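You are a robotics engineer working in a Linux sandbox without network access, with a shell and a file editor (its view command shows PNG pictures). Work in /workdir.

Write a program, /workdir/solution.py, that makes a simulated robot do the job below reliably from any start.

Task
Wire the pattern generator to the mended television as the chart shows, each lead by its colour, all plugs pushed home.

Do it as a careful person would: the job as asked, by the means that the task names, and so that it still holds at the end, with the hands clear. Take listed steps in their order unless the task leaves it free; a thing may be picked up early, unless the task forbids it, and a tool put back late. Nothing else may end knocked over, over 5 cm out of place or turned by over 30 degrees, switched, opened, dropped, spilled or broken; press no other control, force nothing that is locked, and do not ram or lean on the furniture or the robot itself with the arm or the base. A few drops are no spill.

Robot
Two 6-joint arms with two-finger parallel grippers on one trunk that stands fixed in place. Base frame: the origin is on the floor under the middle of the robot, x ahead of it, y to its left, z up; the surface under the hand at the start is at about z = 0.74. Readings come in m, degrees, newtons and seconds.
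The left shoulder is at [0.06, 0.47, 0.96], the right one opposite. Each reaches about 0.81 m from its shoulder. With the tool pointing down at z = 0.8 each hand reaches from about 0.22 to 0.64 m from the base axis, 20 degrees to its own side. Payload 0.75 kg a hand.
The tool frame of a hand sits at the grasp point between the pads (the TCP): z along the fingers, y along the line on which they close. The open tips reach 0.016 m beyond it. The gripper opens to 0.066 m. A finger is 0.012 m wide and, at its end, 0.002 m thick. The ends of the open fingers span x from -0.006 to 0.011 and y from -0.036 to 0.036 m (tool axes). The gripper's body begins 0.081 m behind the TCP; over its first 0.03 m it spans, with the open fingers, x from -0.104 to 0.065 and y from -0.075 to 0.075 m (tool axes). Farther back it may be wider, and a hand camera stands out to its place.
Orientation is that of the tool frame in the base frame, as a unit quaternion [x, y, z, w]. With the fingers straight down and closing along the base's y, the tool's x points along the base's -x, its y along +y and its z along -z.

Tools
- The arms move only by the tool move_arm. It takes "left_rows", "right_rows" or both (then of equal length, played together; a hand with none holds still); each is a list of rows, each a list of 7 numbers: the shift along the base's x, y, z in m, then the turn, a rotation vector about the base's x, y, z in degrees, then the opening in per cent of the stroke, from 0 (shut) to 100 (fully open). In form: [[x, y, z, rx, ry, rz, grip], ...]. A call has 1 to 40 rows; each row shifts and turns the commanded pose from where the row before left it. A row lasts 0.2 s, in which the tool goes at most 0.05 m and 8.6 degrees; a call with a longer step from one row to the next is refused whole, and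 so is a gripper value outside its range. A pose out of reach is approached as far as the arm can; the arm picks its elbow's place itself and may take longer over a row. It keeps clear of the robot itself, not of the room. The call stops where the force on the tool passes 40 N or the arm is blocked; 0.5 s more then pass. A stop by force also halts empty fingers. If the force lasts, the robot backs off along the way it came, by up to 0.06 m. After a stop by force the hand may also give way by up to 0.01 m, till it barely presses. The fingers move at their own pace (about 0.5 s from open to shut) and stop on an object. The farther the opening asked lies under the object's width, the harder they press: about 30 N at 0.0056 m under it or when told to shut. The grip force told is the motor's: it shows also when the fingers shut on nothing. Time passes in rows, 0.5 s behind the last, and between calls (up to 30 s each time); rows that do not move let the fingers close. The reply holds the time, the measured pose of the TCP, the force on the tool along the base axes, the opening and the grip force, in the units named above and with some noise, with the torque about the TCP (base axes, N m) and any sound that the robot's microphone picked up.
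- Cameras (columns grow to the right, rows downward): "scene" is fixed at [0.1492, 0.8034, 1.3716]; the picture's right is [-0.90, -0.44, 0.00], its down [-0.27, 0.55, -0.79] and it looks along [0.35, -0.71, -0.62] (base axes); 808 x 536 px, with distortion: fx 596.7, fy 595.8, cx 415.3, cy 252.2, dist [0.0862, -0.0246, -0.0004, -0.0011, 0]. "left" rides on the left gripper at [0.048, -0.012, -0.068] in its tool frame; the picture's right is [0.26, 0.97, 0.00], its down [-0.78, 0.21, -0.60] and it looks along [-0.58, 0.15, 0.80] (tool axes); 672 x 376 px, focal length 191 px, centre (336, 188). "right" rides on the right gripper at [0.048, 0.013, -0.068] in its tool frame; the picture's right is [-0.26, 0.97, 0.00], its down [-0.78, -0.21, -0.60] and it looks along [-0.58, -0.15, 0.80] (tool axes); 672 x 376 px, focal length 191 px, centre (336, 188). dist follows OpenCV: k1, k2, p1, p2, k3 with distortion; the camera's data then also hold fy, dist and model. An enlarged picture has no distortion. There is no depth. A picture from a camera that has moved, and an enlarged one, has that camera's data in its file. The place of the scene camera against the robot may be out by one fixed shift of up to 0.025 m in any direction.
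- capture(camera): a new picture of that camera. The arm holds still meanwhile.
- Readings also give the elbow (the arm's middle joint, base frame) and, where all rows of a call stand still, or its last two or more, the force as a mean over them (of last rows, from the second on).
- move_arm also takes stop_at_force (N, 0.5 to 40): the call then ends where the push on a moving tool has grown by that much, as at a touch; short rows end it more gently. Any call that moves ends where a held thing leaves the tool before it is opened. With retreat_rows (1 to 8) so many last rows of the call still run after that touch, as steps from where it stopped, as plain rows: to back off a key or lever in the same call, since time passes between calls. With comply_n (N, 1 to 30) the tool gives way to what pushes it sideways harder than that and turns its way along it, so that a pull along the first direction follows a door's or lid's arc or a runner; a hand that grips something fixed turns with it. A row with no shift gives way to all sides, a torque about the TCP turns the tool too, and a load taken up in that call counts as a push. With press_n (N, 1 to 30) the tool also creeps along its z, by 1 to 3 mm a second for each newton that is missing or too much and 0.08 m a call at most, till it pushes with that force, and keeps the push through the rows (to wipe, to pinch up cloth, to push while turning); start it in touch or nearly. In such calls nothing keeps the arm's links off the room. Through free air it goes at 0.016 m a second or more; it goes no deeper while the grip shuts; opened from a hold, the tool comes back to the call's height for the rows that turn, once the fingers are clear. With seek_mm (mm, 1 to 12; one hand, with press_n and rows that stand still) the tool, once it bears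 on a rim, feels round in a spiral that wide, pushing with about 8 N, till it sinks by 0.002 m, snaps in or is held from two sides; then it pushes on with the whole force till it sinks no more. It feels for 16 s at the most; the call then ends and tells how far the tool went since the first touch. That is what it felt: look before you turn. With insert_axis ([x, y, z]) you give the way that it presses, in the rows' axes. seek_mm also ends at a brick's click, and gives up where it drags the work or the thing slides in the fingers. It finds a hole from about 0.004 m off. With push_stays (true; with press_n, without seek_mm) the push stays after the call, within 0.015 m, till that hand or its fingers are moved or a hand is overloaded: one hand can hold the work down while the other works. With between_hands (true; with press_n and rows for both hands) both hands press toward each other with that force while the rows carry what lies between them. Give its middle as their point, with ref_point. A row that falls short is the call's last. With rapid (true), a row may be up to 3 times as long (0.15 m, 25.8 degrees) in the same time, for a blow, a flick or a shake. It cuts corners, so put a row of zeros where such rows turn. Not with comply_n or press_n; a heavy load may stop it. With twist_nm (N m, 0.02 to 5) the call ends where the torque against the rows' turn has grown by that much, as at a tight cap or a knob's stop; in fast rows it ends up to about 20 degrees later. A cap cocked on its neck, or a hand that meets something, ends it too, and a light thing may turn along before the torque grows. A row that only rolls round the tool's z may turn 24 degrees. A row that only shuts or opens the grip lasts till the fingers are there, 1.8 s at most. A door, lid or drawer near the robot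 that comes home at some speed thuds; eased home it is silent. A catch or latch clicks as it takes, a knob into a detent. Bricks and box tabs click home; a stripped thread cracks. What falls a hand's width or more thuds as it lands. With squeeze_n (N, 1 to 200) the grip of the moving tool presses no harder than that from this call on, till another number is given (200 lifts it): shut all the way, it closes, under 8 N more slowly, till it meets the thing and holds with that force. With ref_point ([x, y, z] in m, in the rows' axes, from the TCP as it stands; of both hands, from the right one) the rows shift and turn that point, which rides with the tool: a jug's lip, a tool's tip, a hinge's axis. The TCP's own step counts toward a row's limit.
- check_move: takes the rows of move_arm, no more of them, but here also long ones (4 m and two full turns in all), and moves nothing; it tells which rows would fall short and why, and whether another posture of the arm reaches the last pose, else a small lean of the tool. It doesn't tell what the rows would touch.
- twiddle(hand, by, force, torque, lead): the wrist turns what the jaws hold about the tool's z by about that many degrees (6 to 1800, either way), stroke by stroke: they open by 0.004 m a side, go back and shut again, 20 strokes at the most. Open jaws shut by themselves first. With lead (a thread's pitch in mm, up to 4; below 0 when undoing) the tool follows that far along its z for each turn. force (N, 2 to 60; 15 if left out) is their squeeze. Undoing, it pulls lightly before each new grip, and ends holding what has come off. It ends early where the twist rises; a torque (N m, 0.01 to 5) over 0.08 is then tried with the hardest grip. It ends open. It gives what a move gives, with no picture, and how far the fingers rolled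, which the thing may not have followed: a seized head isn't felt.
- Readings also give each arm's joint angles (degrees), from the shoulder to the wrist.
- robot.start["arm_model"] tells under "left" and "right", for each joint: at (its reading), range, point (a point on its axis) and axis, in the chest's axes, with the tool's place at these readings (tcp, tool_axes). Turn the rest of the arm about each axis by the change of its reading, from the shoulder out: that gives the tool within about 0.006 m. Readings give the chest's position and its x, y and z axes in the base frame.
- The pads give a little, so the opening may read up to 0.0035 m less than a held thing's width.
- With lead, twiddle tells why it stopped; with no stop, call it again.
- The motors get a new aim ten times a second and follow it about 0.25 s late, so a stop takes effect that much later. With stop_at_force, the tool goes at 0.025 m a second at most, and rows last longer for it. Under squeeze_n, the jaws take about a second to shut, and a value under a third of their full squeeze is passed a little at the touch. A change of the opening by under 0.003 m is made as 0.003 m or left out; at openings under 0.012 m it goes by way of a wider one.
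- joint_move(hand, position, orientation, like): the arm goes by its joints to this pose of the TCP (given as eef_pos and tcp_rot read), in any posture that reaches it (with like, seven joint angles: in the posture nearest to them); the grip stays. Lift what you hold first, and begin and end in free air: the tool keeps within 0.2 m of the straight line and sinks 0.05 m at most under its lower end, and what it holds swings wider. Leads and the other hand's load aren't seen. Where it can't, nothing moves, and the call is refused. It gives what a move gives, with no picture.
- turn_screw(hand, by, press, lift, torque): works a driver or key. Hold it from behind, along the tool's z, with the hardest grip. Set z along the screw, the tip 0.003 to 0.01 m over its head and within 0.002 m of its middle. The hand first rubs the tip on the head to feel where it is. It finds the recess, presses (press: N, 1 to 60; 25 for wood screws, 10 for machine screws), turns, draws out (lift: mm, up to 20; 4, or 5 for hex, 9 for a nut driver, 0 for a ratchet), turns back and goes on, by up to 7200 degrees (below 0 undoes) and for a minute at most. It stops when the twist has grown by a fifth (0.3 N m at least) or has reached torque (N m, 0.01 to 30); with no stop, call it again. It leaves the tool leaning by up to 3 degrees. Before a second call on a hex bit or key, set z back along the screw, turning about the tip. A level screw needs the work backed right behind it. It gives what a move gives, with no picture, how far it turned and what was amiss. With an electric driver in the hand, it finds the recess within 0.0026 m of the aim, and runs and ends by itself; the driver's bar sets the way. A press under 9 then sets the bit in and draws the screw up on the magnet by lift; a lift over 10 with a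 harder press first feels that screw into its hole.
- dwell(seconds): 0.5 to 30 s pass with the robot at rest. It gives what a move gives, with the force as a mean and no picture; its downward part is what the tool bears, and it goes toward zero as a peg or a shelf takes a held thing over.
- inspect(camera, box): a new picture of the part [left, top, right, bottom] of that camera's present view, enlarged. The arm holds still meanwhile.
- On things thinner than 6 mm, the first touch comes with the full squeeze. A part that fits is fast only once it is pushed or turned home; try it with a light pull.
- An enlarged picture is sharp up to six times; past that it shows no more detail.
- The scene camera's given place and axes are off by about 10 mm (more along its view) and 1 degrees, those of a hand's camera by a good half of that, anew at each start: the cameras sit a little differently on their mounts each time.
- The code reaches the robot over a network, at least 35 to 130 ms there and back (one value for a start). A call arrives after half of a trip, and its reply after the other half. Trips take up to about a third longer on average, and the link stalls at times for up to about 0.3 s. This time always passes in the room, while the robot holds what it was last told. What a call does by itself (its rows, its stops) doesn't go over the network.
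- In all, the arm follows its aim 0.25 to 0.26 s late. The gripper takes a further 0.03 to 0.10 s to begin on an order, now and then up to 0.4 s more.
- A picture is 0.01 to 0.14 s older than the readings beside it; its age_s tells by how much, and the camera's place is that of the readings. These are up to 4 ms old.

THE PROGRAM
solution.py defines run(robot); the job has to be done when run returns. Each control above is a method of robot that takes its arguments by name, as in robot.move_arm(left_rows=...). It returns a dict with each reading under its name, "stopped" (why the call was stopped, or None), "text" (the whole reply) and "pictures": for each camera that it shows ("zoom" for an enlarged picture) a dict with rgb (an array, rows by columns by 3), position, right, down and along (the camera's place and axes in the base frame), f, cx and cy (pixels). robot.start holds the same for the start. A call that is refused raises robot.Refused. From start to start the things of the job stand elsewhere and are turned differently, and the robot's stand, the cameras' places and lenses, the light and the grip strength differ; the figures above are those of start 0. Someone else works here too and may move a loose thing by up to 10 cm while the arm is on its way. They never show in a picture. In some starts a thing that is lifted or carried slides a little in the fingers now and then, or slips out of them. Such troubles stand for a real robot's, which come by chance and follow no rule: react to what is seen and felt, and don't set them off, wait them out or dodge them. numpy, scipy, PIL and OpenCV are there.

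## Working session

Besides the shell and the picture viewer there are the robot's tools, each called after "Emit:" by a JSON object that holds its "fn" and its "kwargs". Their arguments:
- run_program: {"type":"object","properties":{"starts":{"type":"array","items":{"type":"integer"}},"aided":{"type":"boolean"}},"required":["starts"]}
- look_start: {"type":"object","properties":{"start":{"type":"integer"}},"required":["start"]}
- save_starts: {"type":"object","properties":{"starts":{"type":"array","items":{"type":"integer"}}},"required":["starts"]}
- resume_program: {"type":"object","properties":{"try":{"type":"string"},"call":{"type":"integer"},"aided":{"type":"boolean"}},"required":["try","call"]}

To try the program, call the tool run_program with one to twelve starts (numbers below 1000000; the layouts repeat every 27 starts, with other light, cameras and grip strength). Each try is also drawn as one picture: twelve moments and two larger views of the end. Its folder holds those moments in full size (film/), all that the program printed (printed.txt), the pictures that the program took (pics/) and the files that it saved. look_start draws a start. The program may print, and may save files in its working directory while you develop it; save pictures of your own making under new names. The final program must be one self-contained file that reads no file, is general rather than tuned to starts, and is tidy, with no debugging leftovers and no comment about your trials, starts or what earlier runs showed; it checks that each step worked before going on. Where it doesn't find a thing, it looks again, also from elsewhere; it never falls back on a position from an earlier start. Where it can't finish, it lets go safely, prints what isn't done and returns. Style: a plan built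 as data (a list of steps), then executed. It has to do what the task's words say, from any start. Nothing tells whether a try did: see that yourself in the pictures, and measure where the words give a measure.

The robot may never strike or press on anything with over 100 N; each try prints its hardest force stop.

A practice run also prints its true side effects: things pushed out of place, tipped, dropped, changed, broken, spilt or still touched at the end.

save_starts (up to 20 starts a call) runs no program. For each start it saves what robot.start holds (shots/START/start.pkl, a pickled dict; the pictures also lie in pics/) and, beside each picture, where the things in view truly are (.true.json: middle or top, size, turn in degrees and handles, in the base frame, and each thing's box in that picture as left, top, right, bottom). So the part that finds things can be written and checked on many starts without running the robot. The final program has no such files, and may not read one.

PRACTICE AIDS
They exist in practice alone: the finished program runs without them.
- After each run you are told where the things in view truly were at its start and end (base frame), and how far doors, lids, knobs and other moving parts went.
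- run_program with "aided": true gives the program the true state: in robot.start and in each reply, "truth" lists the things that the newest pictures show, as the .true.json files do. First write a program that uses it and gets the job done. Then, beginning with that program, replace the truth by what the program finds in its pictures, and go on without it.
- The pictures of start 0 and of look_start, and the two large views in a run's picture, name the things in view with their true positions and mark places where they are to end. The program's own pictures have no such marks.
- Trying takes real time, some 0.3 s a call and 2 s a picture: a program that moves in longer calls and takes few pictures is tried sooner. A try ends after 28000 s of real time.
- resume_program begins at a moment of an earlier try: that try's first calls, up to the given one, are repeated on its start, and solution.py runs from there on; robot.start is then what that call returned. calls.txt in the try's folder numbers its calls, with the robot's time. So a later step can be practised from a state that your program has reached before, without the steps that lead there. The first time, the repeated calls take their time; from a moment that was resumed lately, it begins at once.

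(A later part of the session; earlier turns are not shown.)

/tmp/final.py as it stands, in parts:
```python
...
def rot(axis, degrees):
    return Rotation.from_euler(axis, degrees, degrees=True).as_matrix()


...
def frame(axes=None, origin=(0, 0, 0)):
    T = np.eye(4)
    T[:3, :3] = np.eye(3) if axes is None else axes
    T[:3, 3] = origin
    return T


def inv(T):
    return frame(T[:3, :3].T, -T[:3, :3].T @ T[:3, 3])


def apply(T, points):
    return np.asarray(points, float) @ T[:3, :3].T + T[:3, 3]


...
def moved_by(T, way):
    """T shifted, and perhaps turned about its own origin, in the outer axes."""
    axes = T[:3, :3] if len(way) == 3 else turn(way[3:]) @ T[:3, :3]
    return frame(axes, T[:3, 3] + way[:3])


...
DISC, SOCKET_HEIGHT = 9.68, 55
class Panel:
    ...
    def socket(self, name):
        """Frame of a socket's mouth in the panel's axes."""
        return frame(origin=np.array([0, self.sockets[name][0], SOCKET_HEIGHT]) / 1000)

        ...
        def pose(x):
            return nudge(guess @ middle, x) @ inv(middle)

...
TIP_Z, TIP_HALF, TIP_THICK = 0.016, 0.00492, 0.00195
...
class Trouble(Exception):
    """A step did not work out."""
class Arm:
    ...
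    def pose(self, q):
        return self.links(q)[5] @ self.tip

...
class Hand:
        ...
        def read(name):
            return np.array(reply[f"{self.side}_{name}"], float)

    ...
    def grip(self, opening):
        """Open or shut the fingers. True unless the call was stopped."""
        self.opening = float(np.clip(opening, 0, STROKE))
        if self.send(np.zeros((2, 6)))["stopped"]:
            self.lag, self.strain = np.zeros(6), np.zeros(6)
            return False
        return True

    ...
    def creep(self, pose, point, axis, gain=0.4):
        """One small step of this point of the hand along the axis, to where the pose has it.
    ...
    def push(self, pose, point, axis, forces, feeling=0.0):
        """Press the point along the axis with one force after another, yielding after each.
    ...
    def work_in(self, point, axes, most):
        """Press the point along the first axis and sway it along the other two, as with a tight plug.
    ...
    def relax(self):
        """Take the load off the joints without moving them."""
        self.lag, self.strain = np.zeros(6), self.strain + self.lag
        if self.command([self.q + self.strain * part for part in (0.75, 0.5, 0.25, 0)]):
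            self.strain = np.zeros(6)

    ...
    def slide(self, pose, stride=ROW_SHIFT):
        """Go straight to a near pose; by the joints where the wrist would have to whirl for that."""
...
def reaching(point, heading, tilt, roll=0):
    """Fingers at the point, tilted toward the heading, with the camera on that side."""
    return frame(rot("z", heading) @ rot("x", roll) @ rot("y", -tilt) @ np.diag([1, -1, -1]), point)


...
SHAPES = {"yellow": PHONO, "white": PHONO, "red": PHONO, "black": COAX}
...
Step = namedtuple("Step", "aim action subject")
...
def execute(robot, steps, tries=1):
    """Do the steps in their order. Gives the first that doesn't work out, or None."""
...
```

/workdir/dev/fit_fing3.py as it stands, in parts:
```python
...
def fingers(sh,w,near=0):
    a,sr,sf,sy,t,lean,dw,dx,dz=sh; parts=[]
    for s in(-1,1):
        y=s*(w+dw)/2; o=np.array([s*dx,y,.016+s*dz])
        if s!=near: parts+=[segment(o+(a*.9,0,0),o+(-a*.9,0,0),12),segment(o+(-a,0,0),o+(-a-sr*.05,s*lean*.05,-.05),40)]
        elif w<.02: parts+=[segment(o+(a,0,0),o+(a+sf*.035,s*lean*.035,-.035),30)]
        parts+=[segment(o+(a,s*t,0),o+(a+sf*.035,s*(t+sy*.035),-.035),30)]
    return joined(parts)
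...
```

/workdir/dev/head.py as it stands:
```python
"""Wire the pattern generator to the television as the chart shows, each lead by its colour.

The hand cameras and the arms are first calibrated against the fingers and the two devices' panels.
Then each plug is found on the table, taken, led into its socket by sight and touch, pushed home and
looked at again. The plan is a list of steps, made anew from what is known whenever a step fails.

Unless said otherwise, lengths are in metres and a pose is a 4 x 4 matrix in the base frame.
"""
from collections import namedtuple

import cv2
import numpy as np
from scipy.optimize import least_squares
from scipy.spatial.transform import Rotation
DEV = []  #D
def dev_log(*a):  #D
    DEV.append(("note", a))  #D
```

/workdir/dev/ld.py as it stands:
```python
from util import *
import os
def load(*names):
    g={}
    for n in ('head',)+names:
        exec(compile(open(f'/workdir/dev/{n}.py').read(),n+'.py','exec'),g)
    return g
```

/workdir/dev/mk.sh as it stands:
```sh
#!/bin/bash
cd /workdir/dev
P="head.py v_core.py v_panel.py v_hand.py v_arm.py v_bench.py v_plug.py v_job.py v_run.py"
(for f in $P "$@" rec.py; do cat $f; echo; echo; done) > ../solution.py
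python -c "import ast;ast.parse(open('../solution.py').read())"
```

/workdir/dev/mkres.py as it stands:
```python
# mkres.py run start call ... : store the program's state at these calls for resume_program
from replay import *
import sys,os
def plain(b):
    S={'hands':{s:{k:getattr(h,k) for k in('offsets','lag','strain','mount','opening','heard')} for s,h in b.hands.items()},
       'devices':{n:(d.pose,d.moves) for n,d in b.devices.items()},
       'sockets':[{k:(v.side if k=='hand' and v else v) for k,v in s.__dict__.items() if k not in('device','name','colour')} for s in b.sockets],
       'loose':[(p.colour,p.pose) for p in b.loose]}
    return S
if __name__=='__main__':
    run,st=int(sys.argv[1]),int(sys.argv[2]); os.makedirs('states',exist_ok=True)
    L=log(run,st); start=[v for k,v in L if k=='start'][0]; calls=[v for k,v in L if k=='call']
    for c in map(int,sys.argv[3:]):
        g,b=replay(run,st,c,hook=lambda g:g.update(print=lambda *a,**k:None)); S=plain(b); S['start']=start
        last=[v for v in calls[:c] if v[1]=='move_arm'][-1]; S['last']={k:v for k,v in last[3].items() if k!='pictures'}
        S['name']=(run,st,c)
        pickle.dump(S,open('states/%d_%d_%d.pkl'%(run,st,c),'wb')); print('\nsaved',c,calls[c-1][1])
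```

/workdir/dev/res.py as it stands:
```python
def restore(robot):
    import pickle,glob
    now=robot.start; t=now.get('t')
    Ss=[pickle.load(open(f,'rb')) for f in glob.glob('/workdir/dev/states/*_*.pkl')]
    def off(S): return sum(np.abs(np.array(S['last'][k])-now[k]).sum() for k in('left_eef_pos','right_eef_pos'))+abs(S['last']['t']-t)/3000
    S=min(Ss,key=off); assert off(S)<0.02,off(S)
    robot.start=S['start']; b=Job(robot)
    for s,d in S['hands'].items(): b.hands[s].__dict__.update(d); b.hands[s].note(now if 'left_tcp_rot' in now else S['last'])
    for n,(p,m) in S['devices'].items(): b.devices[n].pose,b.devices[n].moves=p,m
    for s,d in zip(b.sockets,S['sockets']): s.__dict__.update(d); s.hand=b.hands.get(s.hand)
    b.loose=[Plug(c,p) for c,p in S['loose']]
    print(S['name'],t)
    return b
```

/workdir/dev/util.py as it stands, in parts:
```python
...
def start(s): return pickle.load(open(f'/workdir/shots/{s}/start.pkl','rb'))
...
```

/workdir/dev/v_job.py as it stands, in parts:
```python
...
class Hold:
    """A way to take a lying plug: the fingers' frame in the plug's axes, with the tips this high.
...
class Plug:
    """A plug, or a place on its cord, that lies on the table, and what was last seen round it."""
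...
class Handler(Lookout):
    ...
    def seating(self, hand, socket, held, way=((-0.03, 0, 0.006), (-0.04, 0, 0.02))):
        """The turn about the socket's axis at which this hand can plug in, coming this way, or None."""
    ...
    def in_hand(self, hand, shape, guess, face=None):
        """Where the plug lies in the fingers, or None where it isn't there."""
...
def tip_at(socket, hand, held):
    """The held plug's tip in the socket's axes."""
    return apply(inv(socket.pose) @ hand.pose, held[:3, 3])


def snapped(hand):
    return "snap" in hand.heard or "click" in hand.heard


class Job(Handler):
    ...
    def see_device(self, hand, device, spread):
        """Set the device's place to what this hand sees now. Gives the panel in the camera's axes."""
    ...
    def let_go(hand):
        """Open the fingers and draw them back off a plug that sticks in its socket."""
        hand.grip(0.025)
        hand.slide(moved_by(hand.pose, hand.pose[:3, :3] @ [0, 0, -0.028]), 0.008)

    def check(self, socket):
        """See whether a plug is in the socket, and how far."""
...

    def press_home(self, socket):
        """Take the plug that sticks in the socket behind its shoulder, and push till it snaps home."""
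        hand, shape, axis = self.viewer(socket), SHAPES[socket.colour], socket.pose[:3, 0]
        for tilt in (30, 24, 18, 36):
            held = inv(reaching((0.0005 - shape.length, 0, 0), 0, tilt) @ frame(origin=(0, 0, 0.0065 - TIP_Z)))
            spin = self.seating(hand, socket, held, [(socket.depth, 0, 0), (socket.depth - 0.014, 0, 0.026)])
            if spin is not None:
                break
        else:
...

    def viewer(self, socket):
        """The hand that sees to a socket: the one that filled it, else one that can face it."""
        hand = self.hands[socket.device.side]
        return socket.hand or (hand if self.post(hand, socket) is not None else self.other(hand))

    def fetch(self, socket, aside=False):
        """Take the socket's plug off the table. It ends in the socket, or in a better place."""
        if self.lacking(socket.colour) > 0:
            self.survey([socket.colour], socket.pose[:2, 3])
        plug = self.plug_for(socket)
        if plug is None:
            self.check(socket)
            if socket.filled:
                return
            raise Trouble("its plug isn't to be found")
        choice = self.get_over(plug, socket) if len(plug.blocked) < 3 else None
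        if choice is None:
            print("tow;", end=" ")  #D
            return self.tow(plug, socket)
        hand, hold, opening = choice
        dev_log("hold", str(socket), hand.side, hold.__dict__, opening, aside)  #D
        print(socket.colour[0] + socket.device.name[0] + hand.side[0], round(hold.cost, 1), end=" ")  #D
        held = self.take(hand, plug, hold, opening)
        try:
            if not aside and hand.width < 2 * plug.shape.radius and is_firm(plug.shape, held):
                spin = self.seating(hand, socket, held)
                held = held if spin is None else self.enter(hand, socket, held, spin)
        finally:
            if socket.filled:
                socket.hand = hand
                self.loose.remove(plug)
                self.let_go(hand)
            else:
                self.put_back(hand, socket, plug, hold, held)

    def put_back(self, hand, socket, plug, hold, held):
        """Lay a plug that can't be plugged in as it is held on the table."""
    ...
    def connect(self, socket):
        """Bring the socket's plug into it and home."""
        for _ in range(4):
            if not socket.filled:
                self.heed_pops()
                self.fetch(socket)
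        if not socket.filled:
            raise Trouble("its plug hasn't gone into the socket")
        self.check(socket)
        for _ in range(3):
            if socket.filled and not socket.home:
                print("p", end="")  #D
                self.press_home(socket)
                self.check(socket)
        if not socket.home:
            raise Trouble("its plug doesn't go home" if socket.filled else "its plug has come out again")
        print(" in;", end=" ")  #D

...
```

View /tmp/o.png

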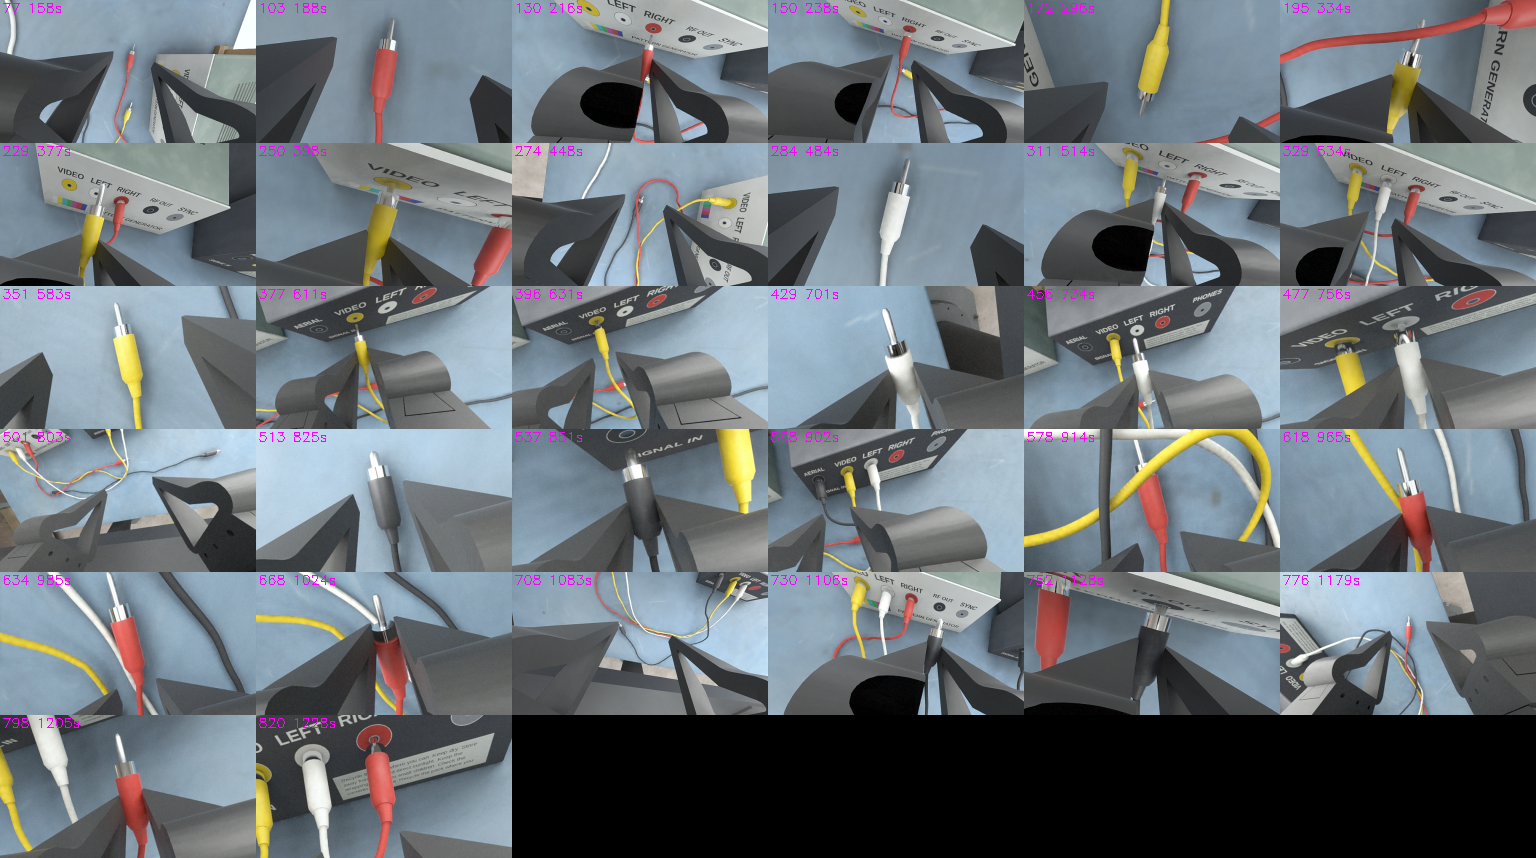

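```bash
cd /workdir/dev && python - <<'E'
s=open('v_job.py').read()
a=s.index('    def press_home(self'); b=s.index('    def viewer(self')
s=s[:a]+'''    def straddle(self, hand, socket, back, bite):
        """Bring the open fingers down on both sides of the plug that sticks in the socket, so far from its tip.

        Gives the plug's pose in the fingers.
        """
        for tilt in (30, 24, 18, 36):
            held = inv(reaching((-back, 0, 0), 0, tilt) @ frame(origin=(0, 0, bite - TIP_Z)))
            spin = self.seating(hand, socket, held, [(socket.depth, 0, 0), (socket.depth - 0.014, 0, 0.026)])
            if spin is not None:
                break
        else:
            raise Trouble("the hand has no room to get at its plug in the socket")

        def goal(up):
            return socket.pose @ frame(rot("x", spin), (socket.depth, 0, 0)) @ frame(origin=(0, 0, up)) @ inv(held)

        hand.opening, hand.heard = 0.024, ""
        hand.slide(moved_by(goal(0.026), -0.004 * socket.pose[:3, 0]), 0.015)
        self.see_device(hand, socket.device, "close")
        for up, gain in ((0.016, 1), (0.007, 0.6), (0.002, 0.5), (0, 0.5)):
            hand.creep(goal(up), apply(held, (-back, 0, 0)), -socket.pose[:3, 2], gain)
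        return held

    def press_home(self, socket):
        """Take the plug that sticks in the socket behind its shoulder, and push till it snaps home."""
        hand, shape = self.viewer(socket), SHAPES[socket.colour]
        held = self.straddle(hand, socket, shape.length - 0.0005, 0.0065)
        point, force, lacking = apply(held, (-shape.length, 0, 0)), 0, shape.pin - socket.depth
        try:
            shut = hand.grip(0)
            dev_log("say", "regrip", hand.width, (1000 * tip_at(socket, hand, held)).round(1))  #D
            if shut and hand.width > 0.002 and not snapped(hand):
                inward = rot("z", -80 * socket.device.panel.socket(socket.name)[1, 3])
                most = socket.device.bears if hand.width > 0.004 else 15
                for force, made in hand.work_in(point, socket.pose[:3, :3] @ inward, most):
                    dev_log("push", force, tip_at(socket, hand, held), hand.heard, np.round(hand.force @ socket.pose[:3, :3]), 0, hand.width)  #D
                    if snapped(hand) or made[0] > max(lacking, 0) + 0.003 or abs(made[1]) > 0.0035:
                        break
                print(force, end="")  #D
                hand.relax()
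        finally:
            self.let_go(hand)
        socket.snapped = snapped(hand) or force >= 19 and lacking < 0.0012

    def take_out(self, socket):
        """Draw a plug that doesn't go home out of its socket, and lay it down for a fresh start."""
        hand, shape = self.viewer(socket), SHAPES[socket.colour]
        hold = Hold(shape, 30, 0, shape.middle + 0.002)
        held = self.straddle(hand, socket, hold.back, hold.bite)

        def is_out():
            return tip_at(socket, hand, held)[0] < -0.003

        if hand.grip(0):
            for _ in hand.push(hand.pose, held[:3, 3], -socket.pose[:3, 0], (2, 4, 6, 8, 10, 12)):
                dev_log("push", _, tip_at(socket, hand, held), hand.heard, hand.width)  #D
                if is_out():
                    break
            hand.relax()
        held = self.in_hand(hand, shape, held) if is_out() else None
        print("out", held is not None, end=" ")  #D
        if held is None:
            self.let_go(hand)
            return self.check(socket)
        socket.depth = None
        plug = Plug(socket.colour, socket.pose @ frame(origin=(-0.09, 0, shape.radius - SOCKET_HEIGHT / 1000)))
        self.loose.append(plug)
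        self.put_back(hand, socket, plug, hold, held)

'''+s[b:]
old=s[s.index("        self.check(socket)\n        for _ in range(3):"):s.index('        print(" in;", end=" ")')]
new='''        self.check(socket)
        depths = []
        while socket.filled and not socket.home and len(depths) < 3:
            depths.append(socket.depth)
            print("p", end="")  #D
            self.press_home(socket)
            self.check(socket)
        if not socket.filled:
            raise Trouble("its plug has come out again")
        if not socket.home:
            if socket.depth < depths[1] + 0.002:
                self.take_out(socket)
            raise Trouble("its plug doesn't go home")
'''
s=s.replace(old,new)
s=s.replace('''        """Bring the socket's plug into it and home."""''','''        """Bring the socket's plug into it and home. One that gets no farther for all pushing is taken out again."""''')
open('v_job.py','w').write(s)
E
python final.py /tmp/final.py; python tr.py 41 69 380 450 plugfit match | grep -E "HOLD|check|regrip"; python mkres.py 41 73 204; python mkres.py 41 58 280; cat > e19.py <<'E'
def run(robot):
    job=restore(robot)
    s=[s for s in job.sockets if s.filled and not s.home]
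    for x in s:
        job.check(x); job.take_out(x)
    execute(robot,[Step(f"connect {x}",job.connect,x) for x in s],tries=2)
    print([(str(x),x.home,x.depth) for x in s])
E
./mk.sh res.py e19.py; sed -n 202,207p ../runs/041_start73/calls.txt;  sed -n 278,283p ../runs/041_start58/calls.txt
```

```text
2328 lines
420 !! check 0.91 [8.  0.4 0. ] -0.1 False
427 !! regrip 0.0059 [-0.2  0.2  0.6]
444 !! check 0.98 [13.   0.1  0. ] -0.0 True
448 HOLD the white lead in LEFT of the television right tilt30 roll0 back34 raised0.0 bite4.4 open22 False

saved 204 move_arm

saved 280 move_arm
202 515.2 s move_arm
203 516.8 s move_arm
204 518.7 s move_arm
205 520.3 s move_arm
206 520.5 s inspect
207 520.8 s inspect
278 492.6 s inspect
279 494.0 s move_arm
280 495.8 s move_arm
281 497.5 s move_arm
282 497.6 s inspect
283 498.0 s inspect
```

Emit:
{"fn": "resume_program", "kwargs": {"try": "041_start73", "call": 204}}

```text
start 73: the program ran to its end; ended at 629 s after 48 calls; force stops 0; side effects: none; picture: runs/044_start73/film.png
truly, at the start (base frame, m): yellow lead middle [0.359, -0.033, 0.743]; yellow plug middle [0.339, 0.256, 0.746], turned 4.0 degrees; yellow plug middle [0.392, -0.319, 0.746], turned -150.0 degrees; white lead middle [0.287, -0.114, 0.742]; white plug middle [0.321, 0.175, 0.746], turned -7.0 degrees; white plug middle [0.254, -0.403, 0.746], turned -9.0 degrees; red lead middle [0.408, -0.117, 0.743]; red plug middle [0.399, 0.173, 0.746], turned 0.0 degrees; red plug middle [0.412, -0.407, 0.746], turned -177.0 degrees; black lead middle [0.38, -0.227, 0.742]; black plug middle [0.442, 0.052, 0.747], turned -14.0 degrees; black plug middle [0.315, -0.506, 0.747], turned -13.0 degrees; mended television middle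 [0.608, -0.283, 0.862], turned -107.0 degrees; pattern generator middle [0.597, 0.033, 0.788], turned -102.0 degrees
truly, at the end (base frame, m): yellow lead middle [0.359, -0.033, 0.743]; yellow plug middle [0.338, 0.256, 0.746], turned 4.0 degrees; yellow plug middle [0.392, -0.319, 0.746], turned -155.0 degrees; white lead middle [0.287, -0.114, 0.742]; white plug middle [0.321, 0.175, 0.746], turned -7.0 degrees; white plug middle [0.254, -0.403, 0.746], turned -9.0 degrees; red lead middle [0.406, -0.117, 0.743]; red plug middle [0.4, 0.173, 0.746], turned -180.0 degrees; red plug middle [0.413, -0.407, 0.746], turned 3.0 degrees; black lead middle [0.45, -0.13, 0.763]; black plug middle [0.498, 0.013, 0.795], turned 76.0 degrees; black plug middle [0.35, -0.383, 0.747], turned -21.0 degrees; pattern generator middle [0.597, 0.033, 0.788], turned -102.0 degrees; wiring chart middle [0.747, 0.093, 0.88], turned -87.0 degrees; mended television middle [0.608, -0.283, 0.862], turned -107.0 degrees
(41, 73, 204) 518.7
out False p21 in; [('the black lead in RF OUT of the generator', np.True_, np.float64(0.008766459611886452))]
cpu 3
```

Emit:
{"fn": "resume_program", "kwargs": {"try": "041_start58", "call": 280}}

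```text
start 58: the program ran to its end; ended at 673 s after 98 calls; force stops 0; side effects: none; picture: runs/045_start58/film.png
truly, at the start (base frame, m): yellow lead middle [0.404, -0.078, 0.744]; yellow plug middle [0.348, 0.206, 0.746], turned 9.0 degrees; yellow plug middle [0.457, -0.363, 0.746], turned -169.0 degrees; white lead middle [0.281, 0.077, 0.742]; white plug middle [0.232, 0.363, 0.746], turned 9.0 degrees; white plug middle [0.332, -0.21, 0.746], turned 7.0 degrees; red lead middle [0.398, -0.022, 0.744]; red plug middle [0.433, 0.264, 0.746], turned -9.0 degrees; red plug middle [0.35, -0.306, 0.746], turned -19.0 degrees; black lead middle [0.395, -0.113, 0.743]; black plug middle [0.456, 0.162, 0.747], turned -14.0 degrees; black plug middle [0.329, -0.384, 0.747], turned -3.0 degrees; mended television middle [0.614, -0.15, 0.862], turned -86.0 degrees; pattern generator middle [0.574, 0.141, 0.788], turned -92.0 degrees
truly, at the end (base frame, m): yellow lead middle [0.396, -0.078, 0.743]; yellow plug middle [0.35, 0.207, 0.746], turned -174.0 degrees; yellow plug middle [0.46, -0.362, 0.746], turned 11.0 degrees; white lead middle [0.291, -0.026, 0.751]; white plug middle [0.252, 0.239, 0.746], turned 13.0 degrees; white plug middle [0.463, -0.156, 0.795], turned -84.0 degrees; red lead middle [0.374, -0.022, 0.754]; red plug middle [0.484, 0.149, 0.794], turned 84.0 degrees; red plug middle [0.359, -0.3, 0.746], turned -12.0 degrees; black lead middle [0.372, -0.09, 0.752]; black plug middle [0.479, 0.105, 0.795], turned -90.0 degrees; black plug middle [0.325, -0.367, 0.746], turned 167.0 degrees; mended television middle [0.614, -0.15, 0.862], turned -86.0 degrees; pattern generator middle [0.575, 0.141, 0.788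], turned -92.0 degrees
truly, parts that move: brown flat box lid flap turns from 90 (shut) to 0 (open) degrees: 0 at the start, 0 to 0 on the way, 0 at the end; brown flat box left lid wing turns from 90 (shut) to 0 (open) degrees: 0 at the start, 0 to 0 on the way, 0 at the end
(41, 58, 280) 495.8
out True laid; wtr 0.0 p19 in; [('the white lead in LEFT of the television', np.True_, np.float64(0.012746628962276626))]
cpu 4
```

```bash
cd /workdir/dev && ls && wc -l v_*.py head.py && python tr.py 44 73 | head -80
```

```text
an10.py
an11.py
an13.py
an15.py
an7.py
an8.py
an9.py
cols.pkl
e1.py
e10.py
e11.py
e12.py
e13.py
e14.py
e15.py
e16.py
e17.py
e18.py
e19.py
e2.py
e3.py
e4.py
e5.py
e6.py
e7.py
e8.py
e9.py
ends.py
final.py
final_042.py
fit_black.py
fit_fing.py
fit_fing2.py
fit_fing3.py
fit_kin0.py
fit_kin1.py
fit_kin2.py
fit_pan0.py
fit_pan1.py
fit_pan2.py
fit_plug.py
fits
fric.py
fric2.py
head.py
holds.py
kin.py
lay.py
ld.py
lib0.py
mk.sh
mkfits.py
mkres.py
mont.py
old_job.py
plot.py
rec.py
replay.py
res.py
seq.py
shc.py
shc2.py
shcord.py
sheet.py
shspot.py
shw.py
states
sv.py
t_arm.py
t_bite.py
t_blk.py
t_chart.py
t_col.py
t_cross.py
t_cross2.py
t_det.py
t_down.py
t_edge.py
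t_ent.py
t_fit.py
t_fit2.py
t_fit3.py
t_fit4.py
t_glow.py
t_glow2.py
t_lim.py
t_plan.py
t_press.py
t_prop.py
t_reach.py
t_spot.py
t_vp.py
tr.py
util.py
v_arm.py
v_arm_swap.txt
v_bench.py
v_core.py
v_hand.py
v_job.py
v_job_old16.py
v_job_swap.txt
v_panel.py
v_plug.py
v_plug_old.txt
v_run.py
   362 v_arm.py
   318 v_bench.py
   214 v_core.py
    80 v_hand.py
   888 v_job.py
   631 v_job_old16.py
   138 v_panel.py
   281 v_plug.py
    55 v_run.py
    17 head.py
  2984 total
2  match near 0.77 [0.97 0.89]
3  fit 0.81
3 !! check 0.81 [7.1 0.3 0. ] 2.0 False
5  match close 0.00 [0.93 0.93 0.93]
11 push 2 [6.5 0.3 0.6] ('', 0.0118)
12 push 4 [6.4 0.3 0.6] ('', 0.0118)
13 push 6 [6.3 0.2 0.6] ('', 0.0118)
14 push 8 [6.0 0.2 0.7] ('', 0.0118)
15 push 10 [6.0 0.2 0.7] ('', 0.0118)
16 push 12 [6.0 0.1 0.6] ('', 0.0118)
21  match near 0.78 [0.97 0.97]
22  fit 0.86
22 !! check 0.86 [ 6.8  0.3 -0. ] 1.8 False
24  match near 0.77 [0.97 0.93]
25  fit 0.85
25 !! check 0.85 [7.  0.4 0. ] 2.0 False
27  match close 0.00 [0.97 0.97 0.97]
32 !! regrip 0.0058 [ 6.4  0.7 -0.9]
33 push 5 [6.3 0.6 -1.1] ('', array([-5., -1., -3.]), 0, 0.0058)
34 push 9 [6.4 -0.5 -0.2] ('', array([-8.,  1., -2.]), 0, 0.0058)
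35 push 13 [7.0 0.0 0.7] ('', array([-14.,  -7.,  -2.]), 0, 0.0058)
36 push 13 [7.4 1.1 -0.6] ('', array([-15.,  -8.,  -2.]), 0, 0.0058)
37 push 13 [7.6 1.0 -0.6] ('', array([-10.,   3.,  -2.]), 0, 0.0058)
38 push 15 [7.5 0.4 -1.4] ('', array([-14.,  -7.,  -3.]), 0, 0.0055)
39 push 17 [7.2 2.0 1.2] ('', array([-14.,  -6.,  -2.]), 0, 0.0058)
40 push 19 [7.4 1.5 -1.0] ('', array([-8., 12., -2.]), 0, 0.0055)
41 push 21 [8.4 1.6 1.5] ('', array([-11.,   1.,  -2.]), 0, 0.0058)
42 STOP None snap
42 push 21 [9.8 0.7 1.5] ('snap', array([-12.,  -0.,  -2.]), 0, 0.0058)
47  match near 0.79 [0.96 0.96]
48  fit 0.90
48 !! check 0.9 [8.8 0.2 0. ] 1.4 True
```

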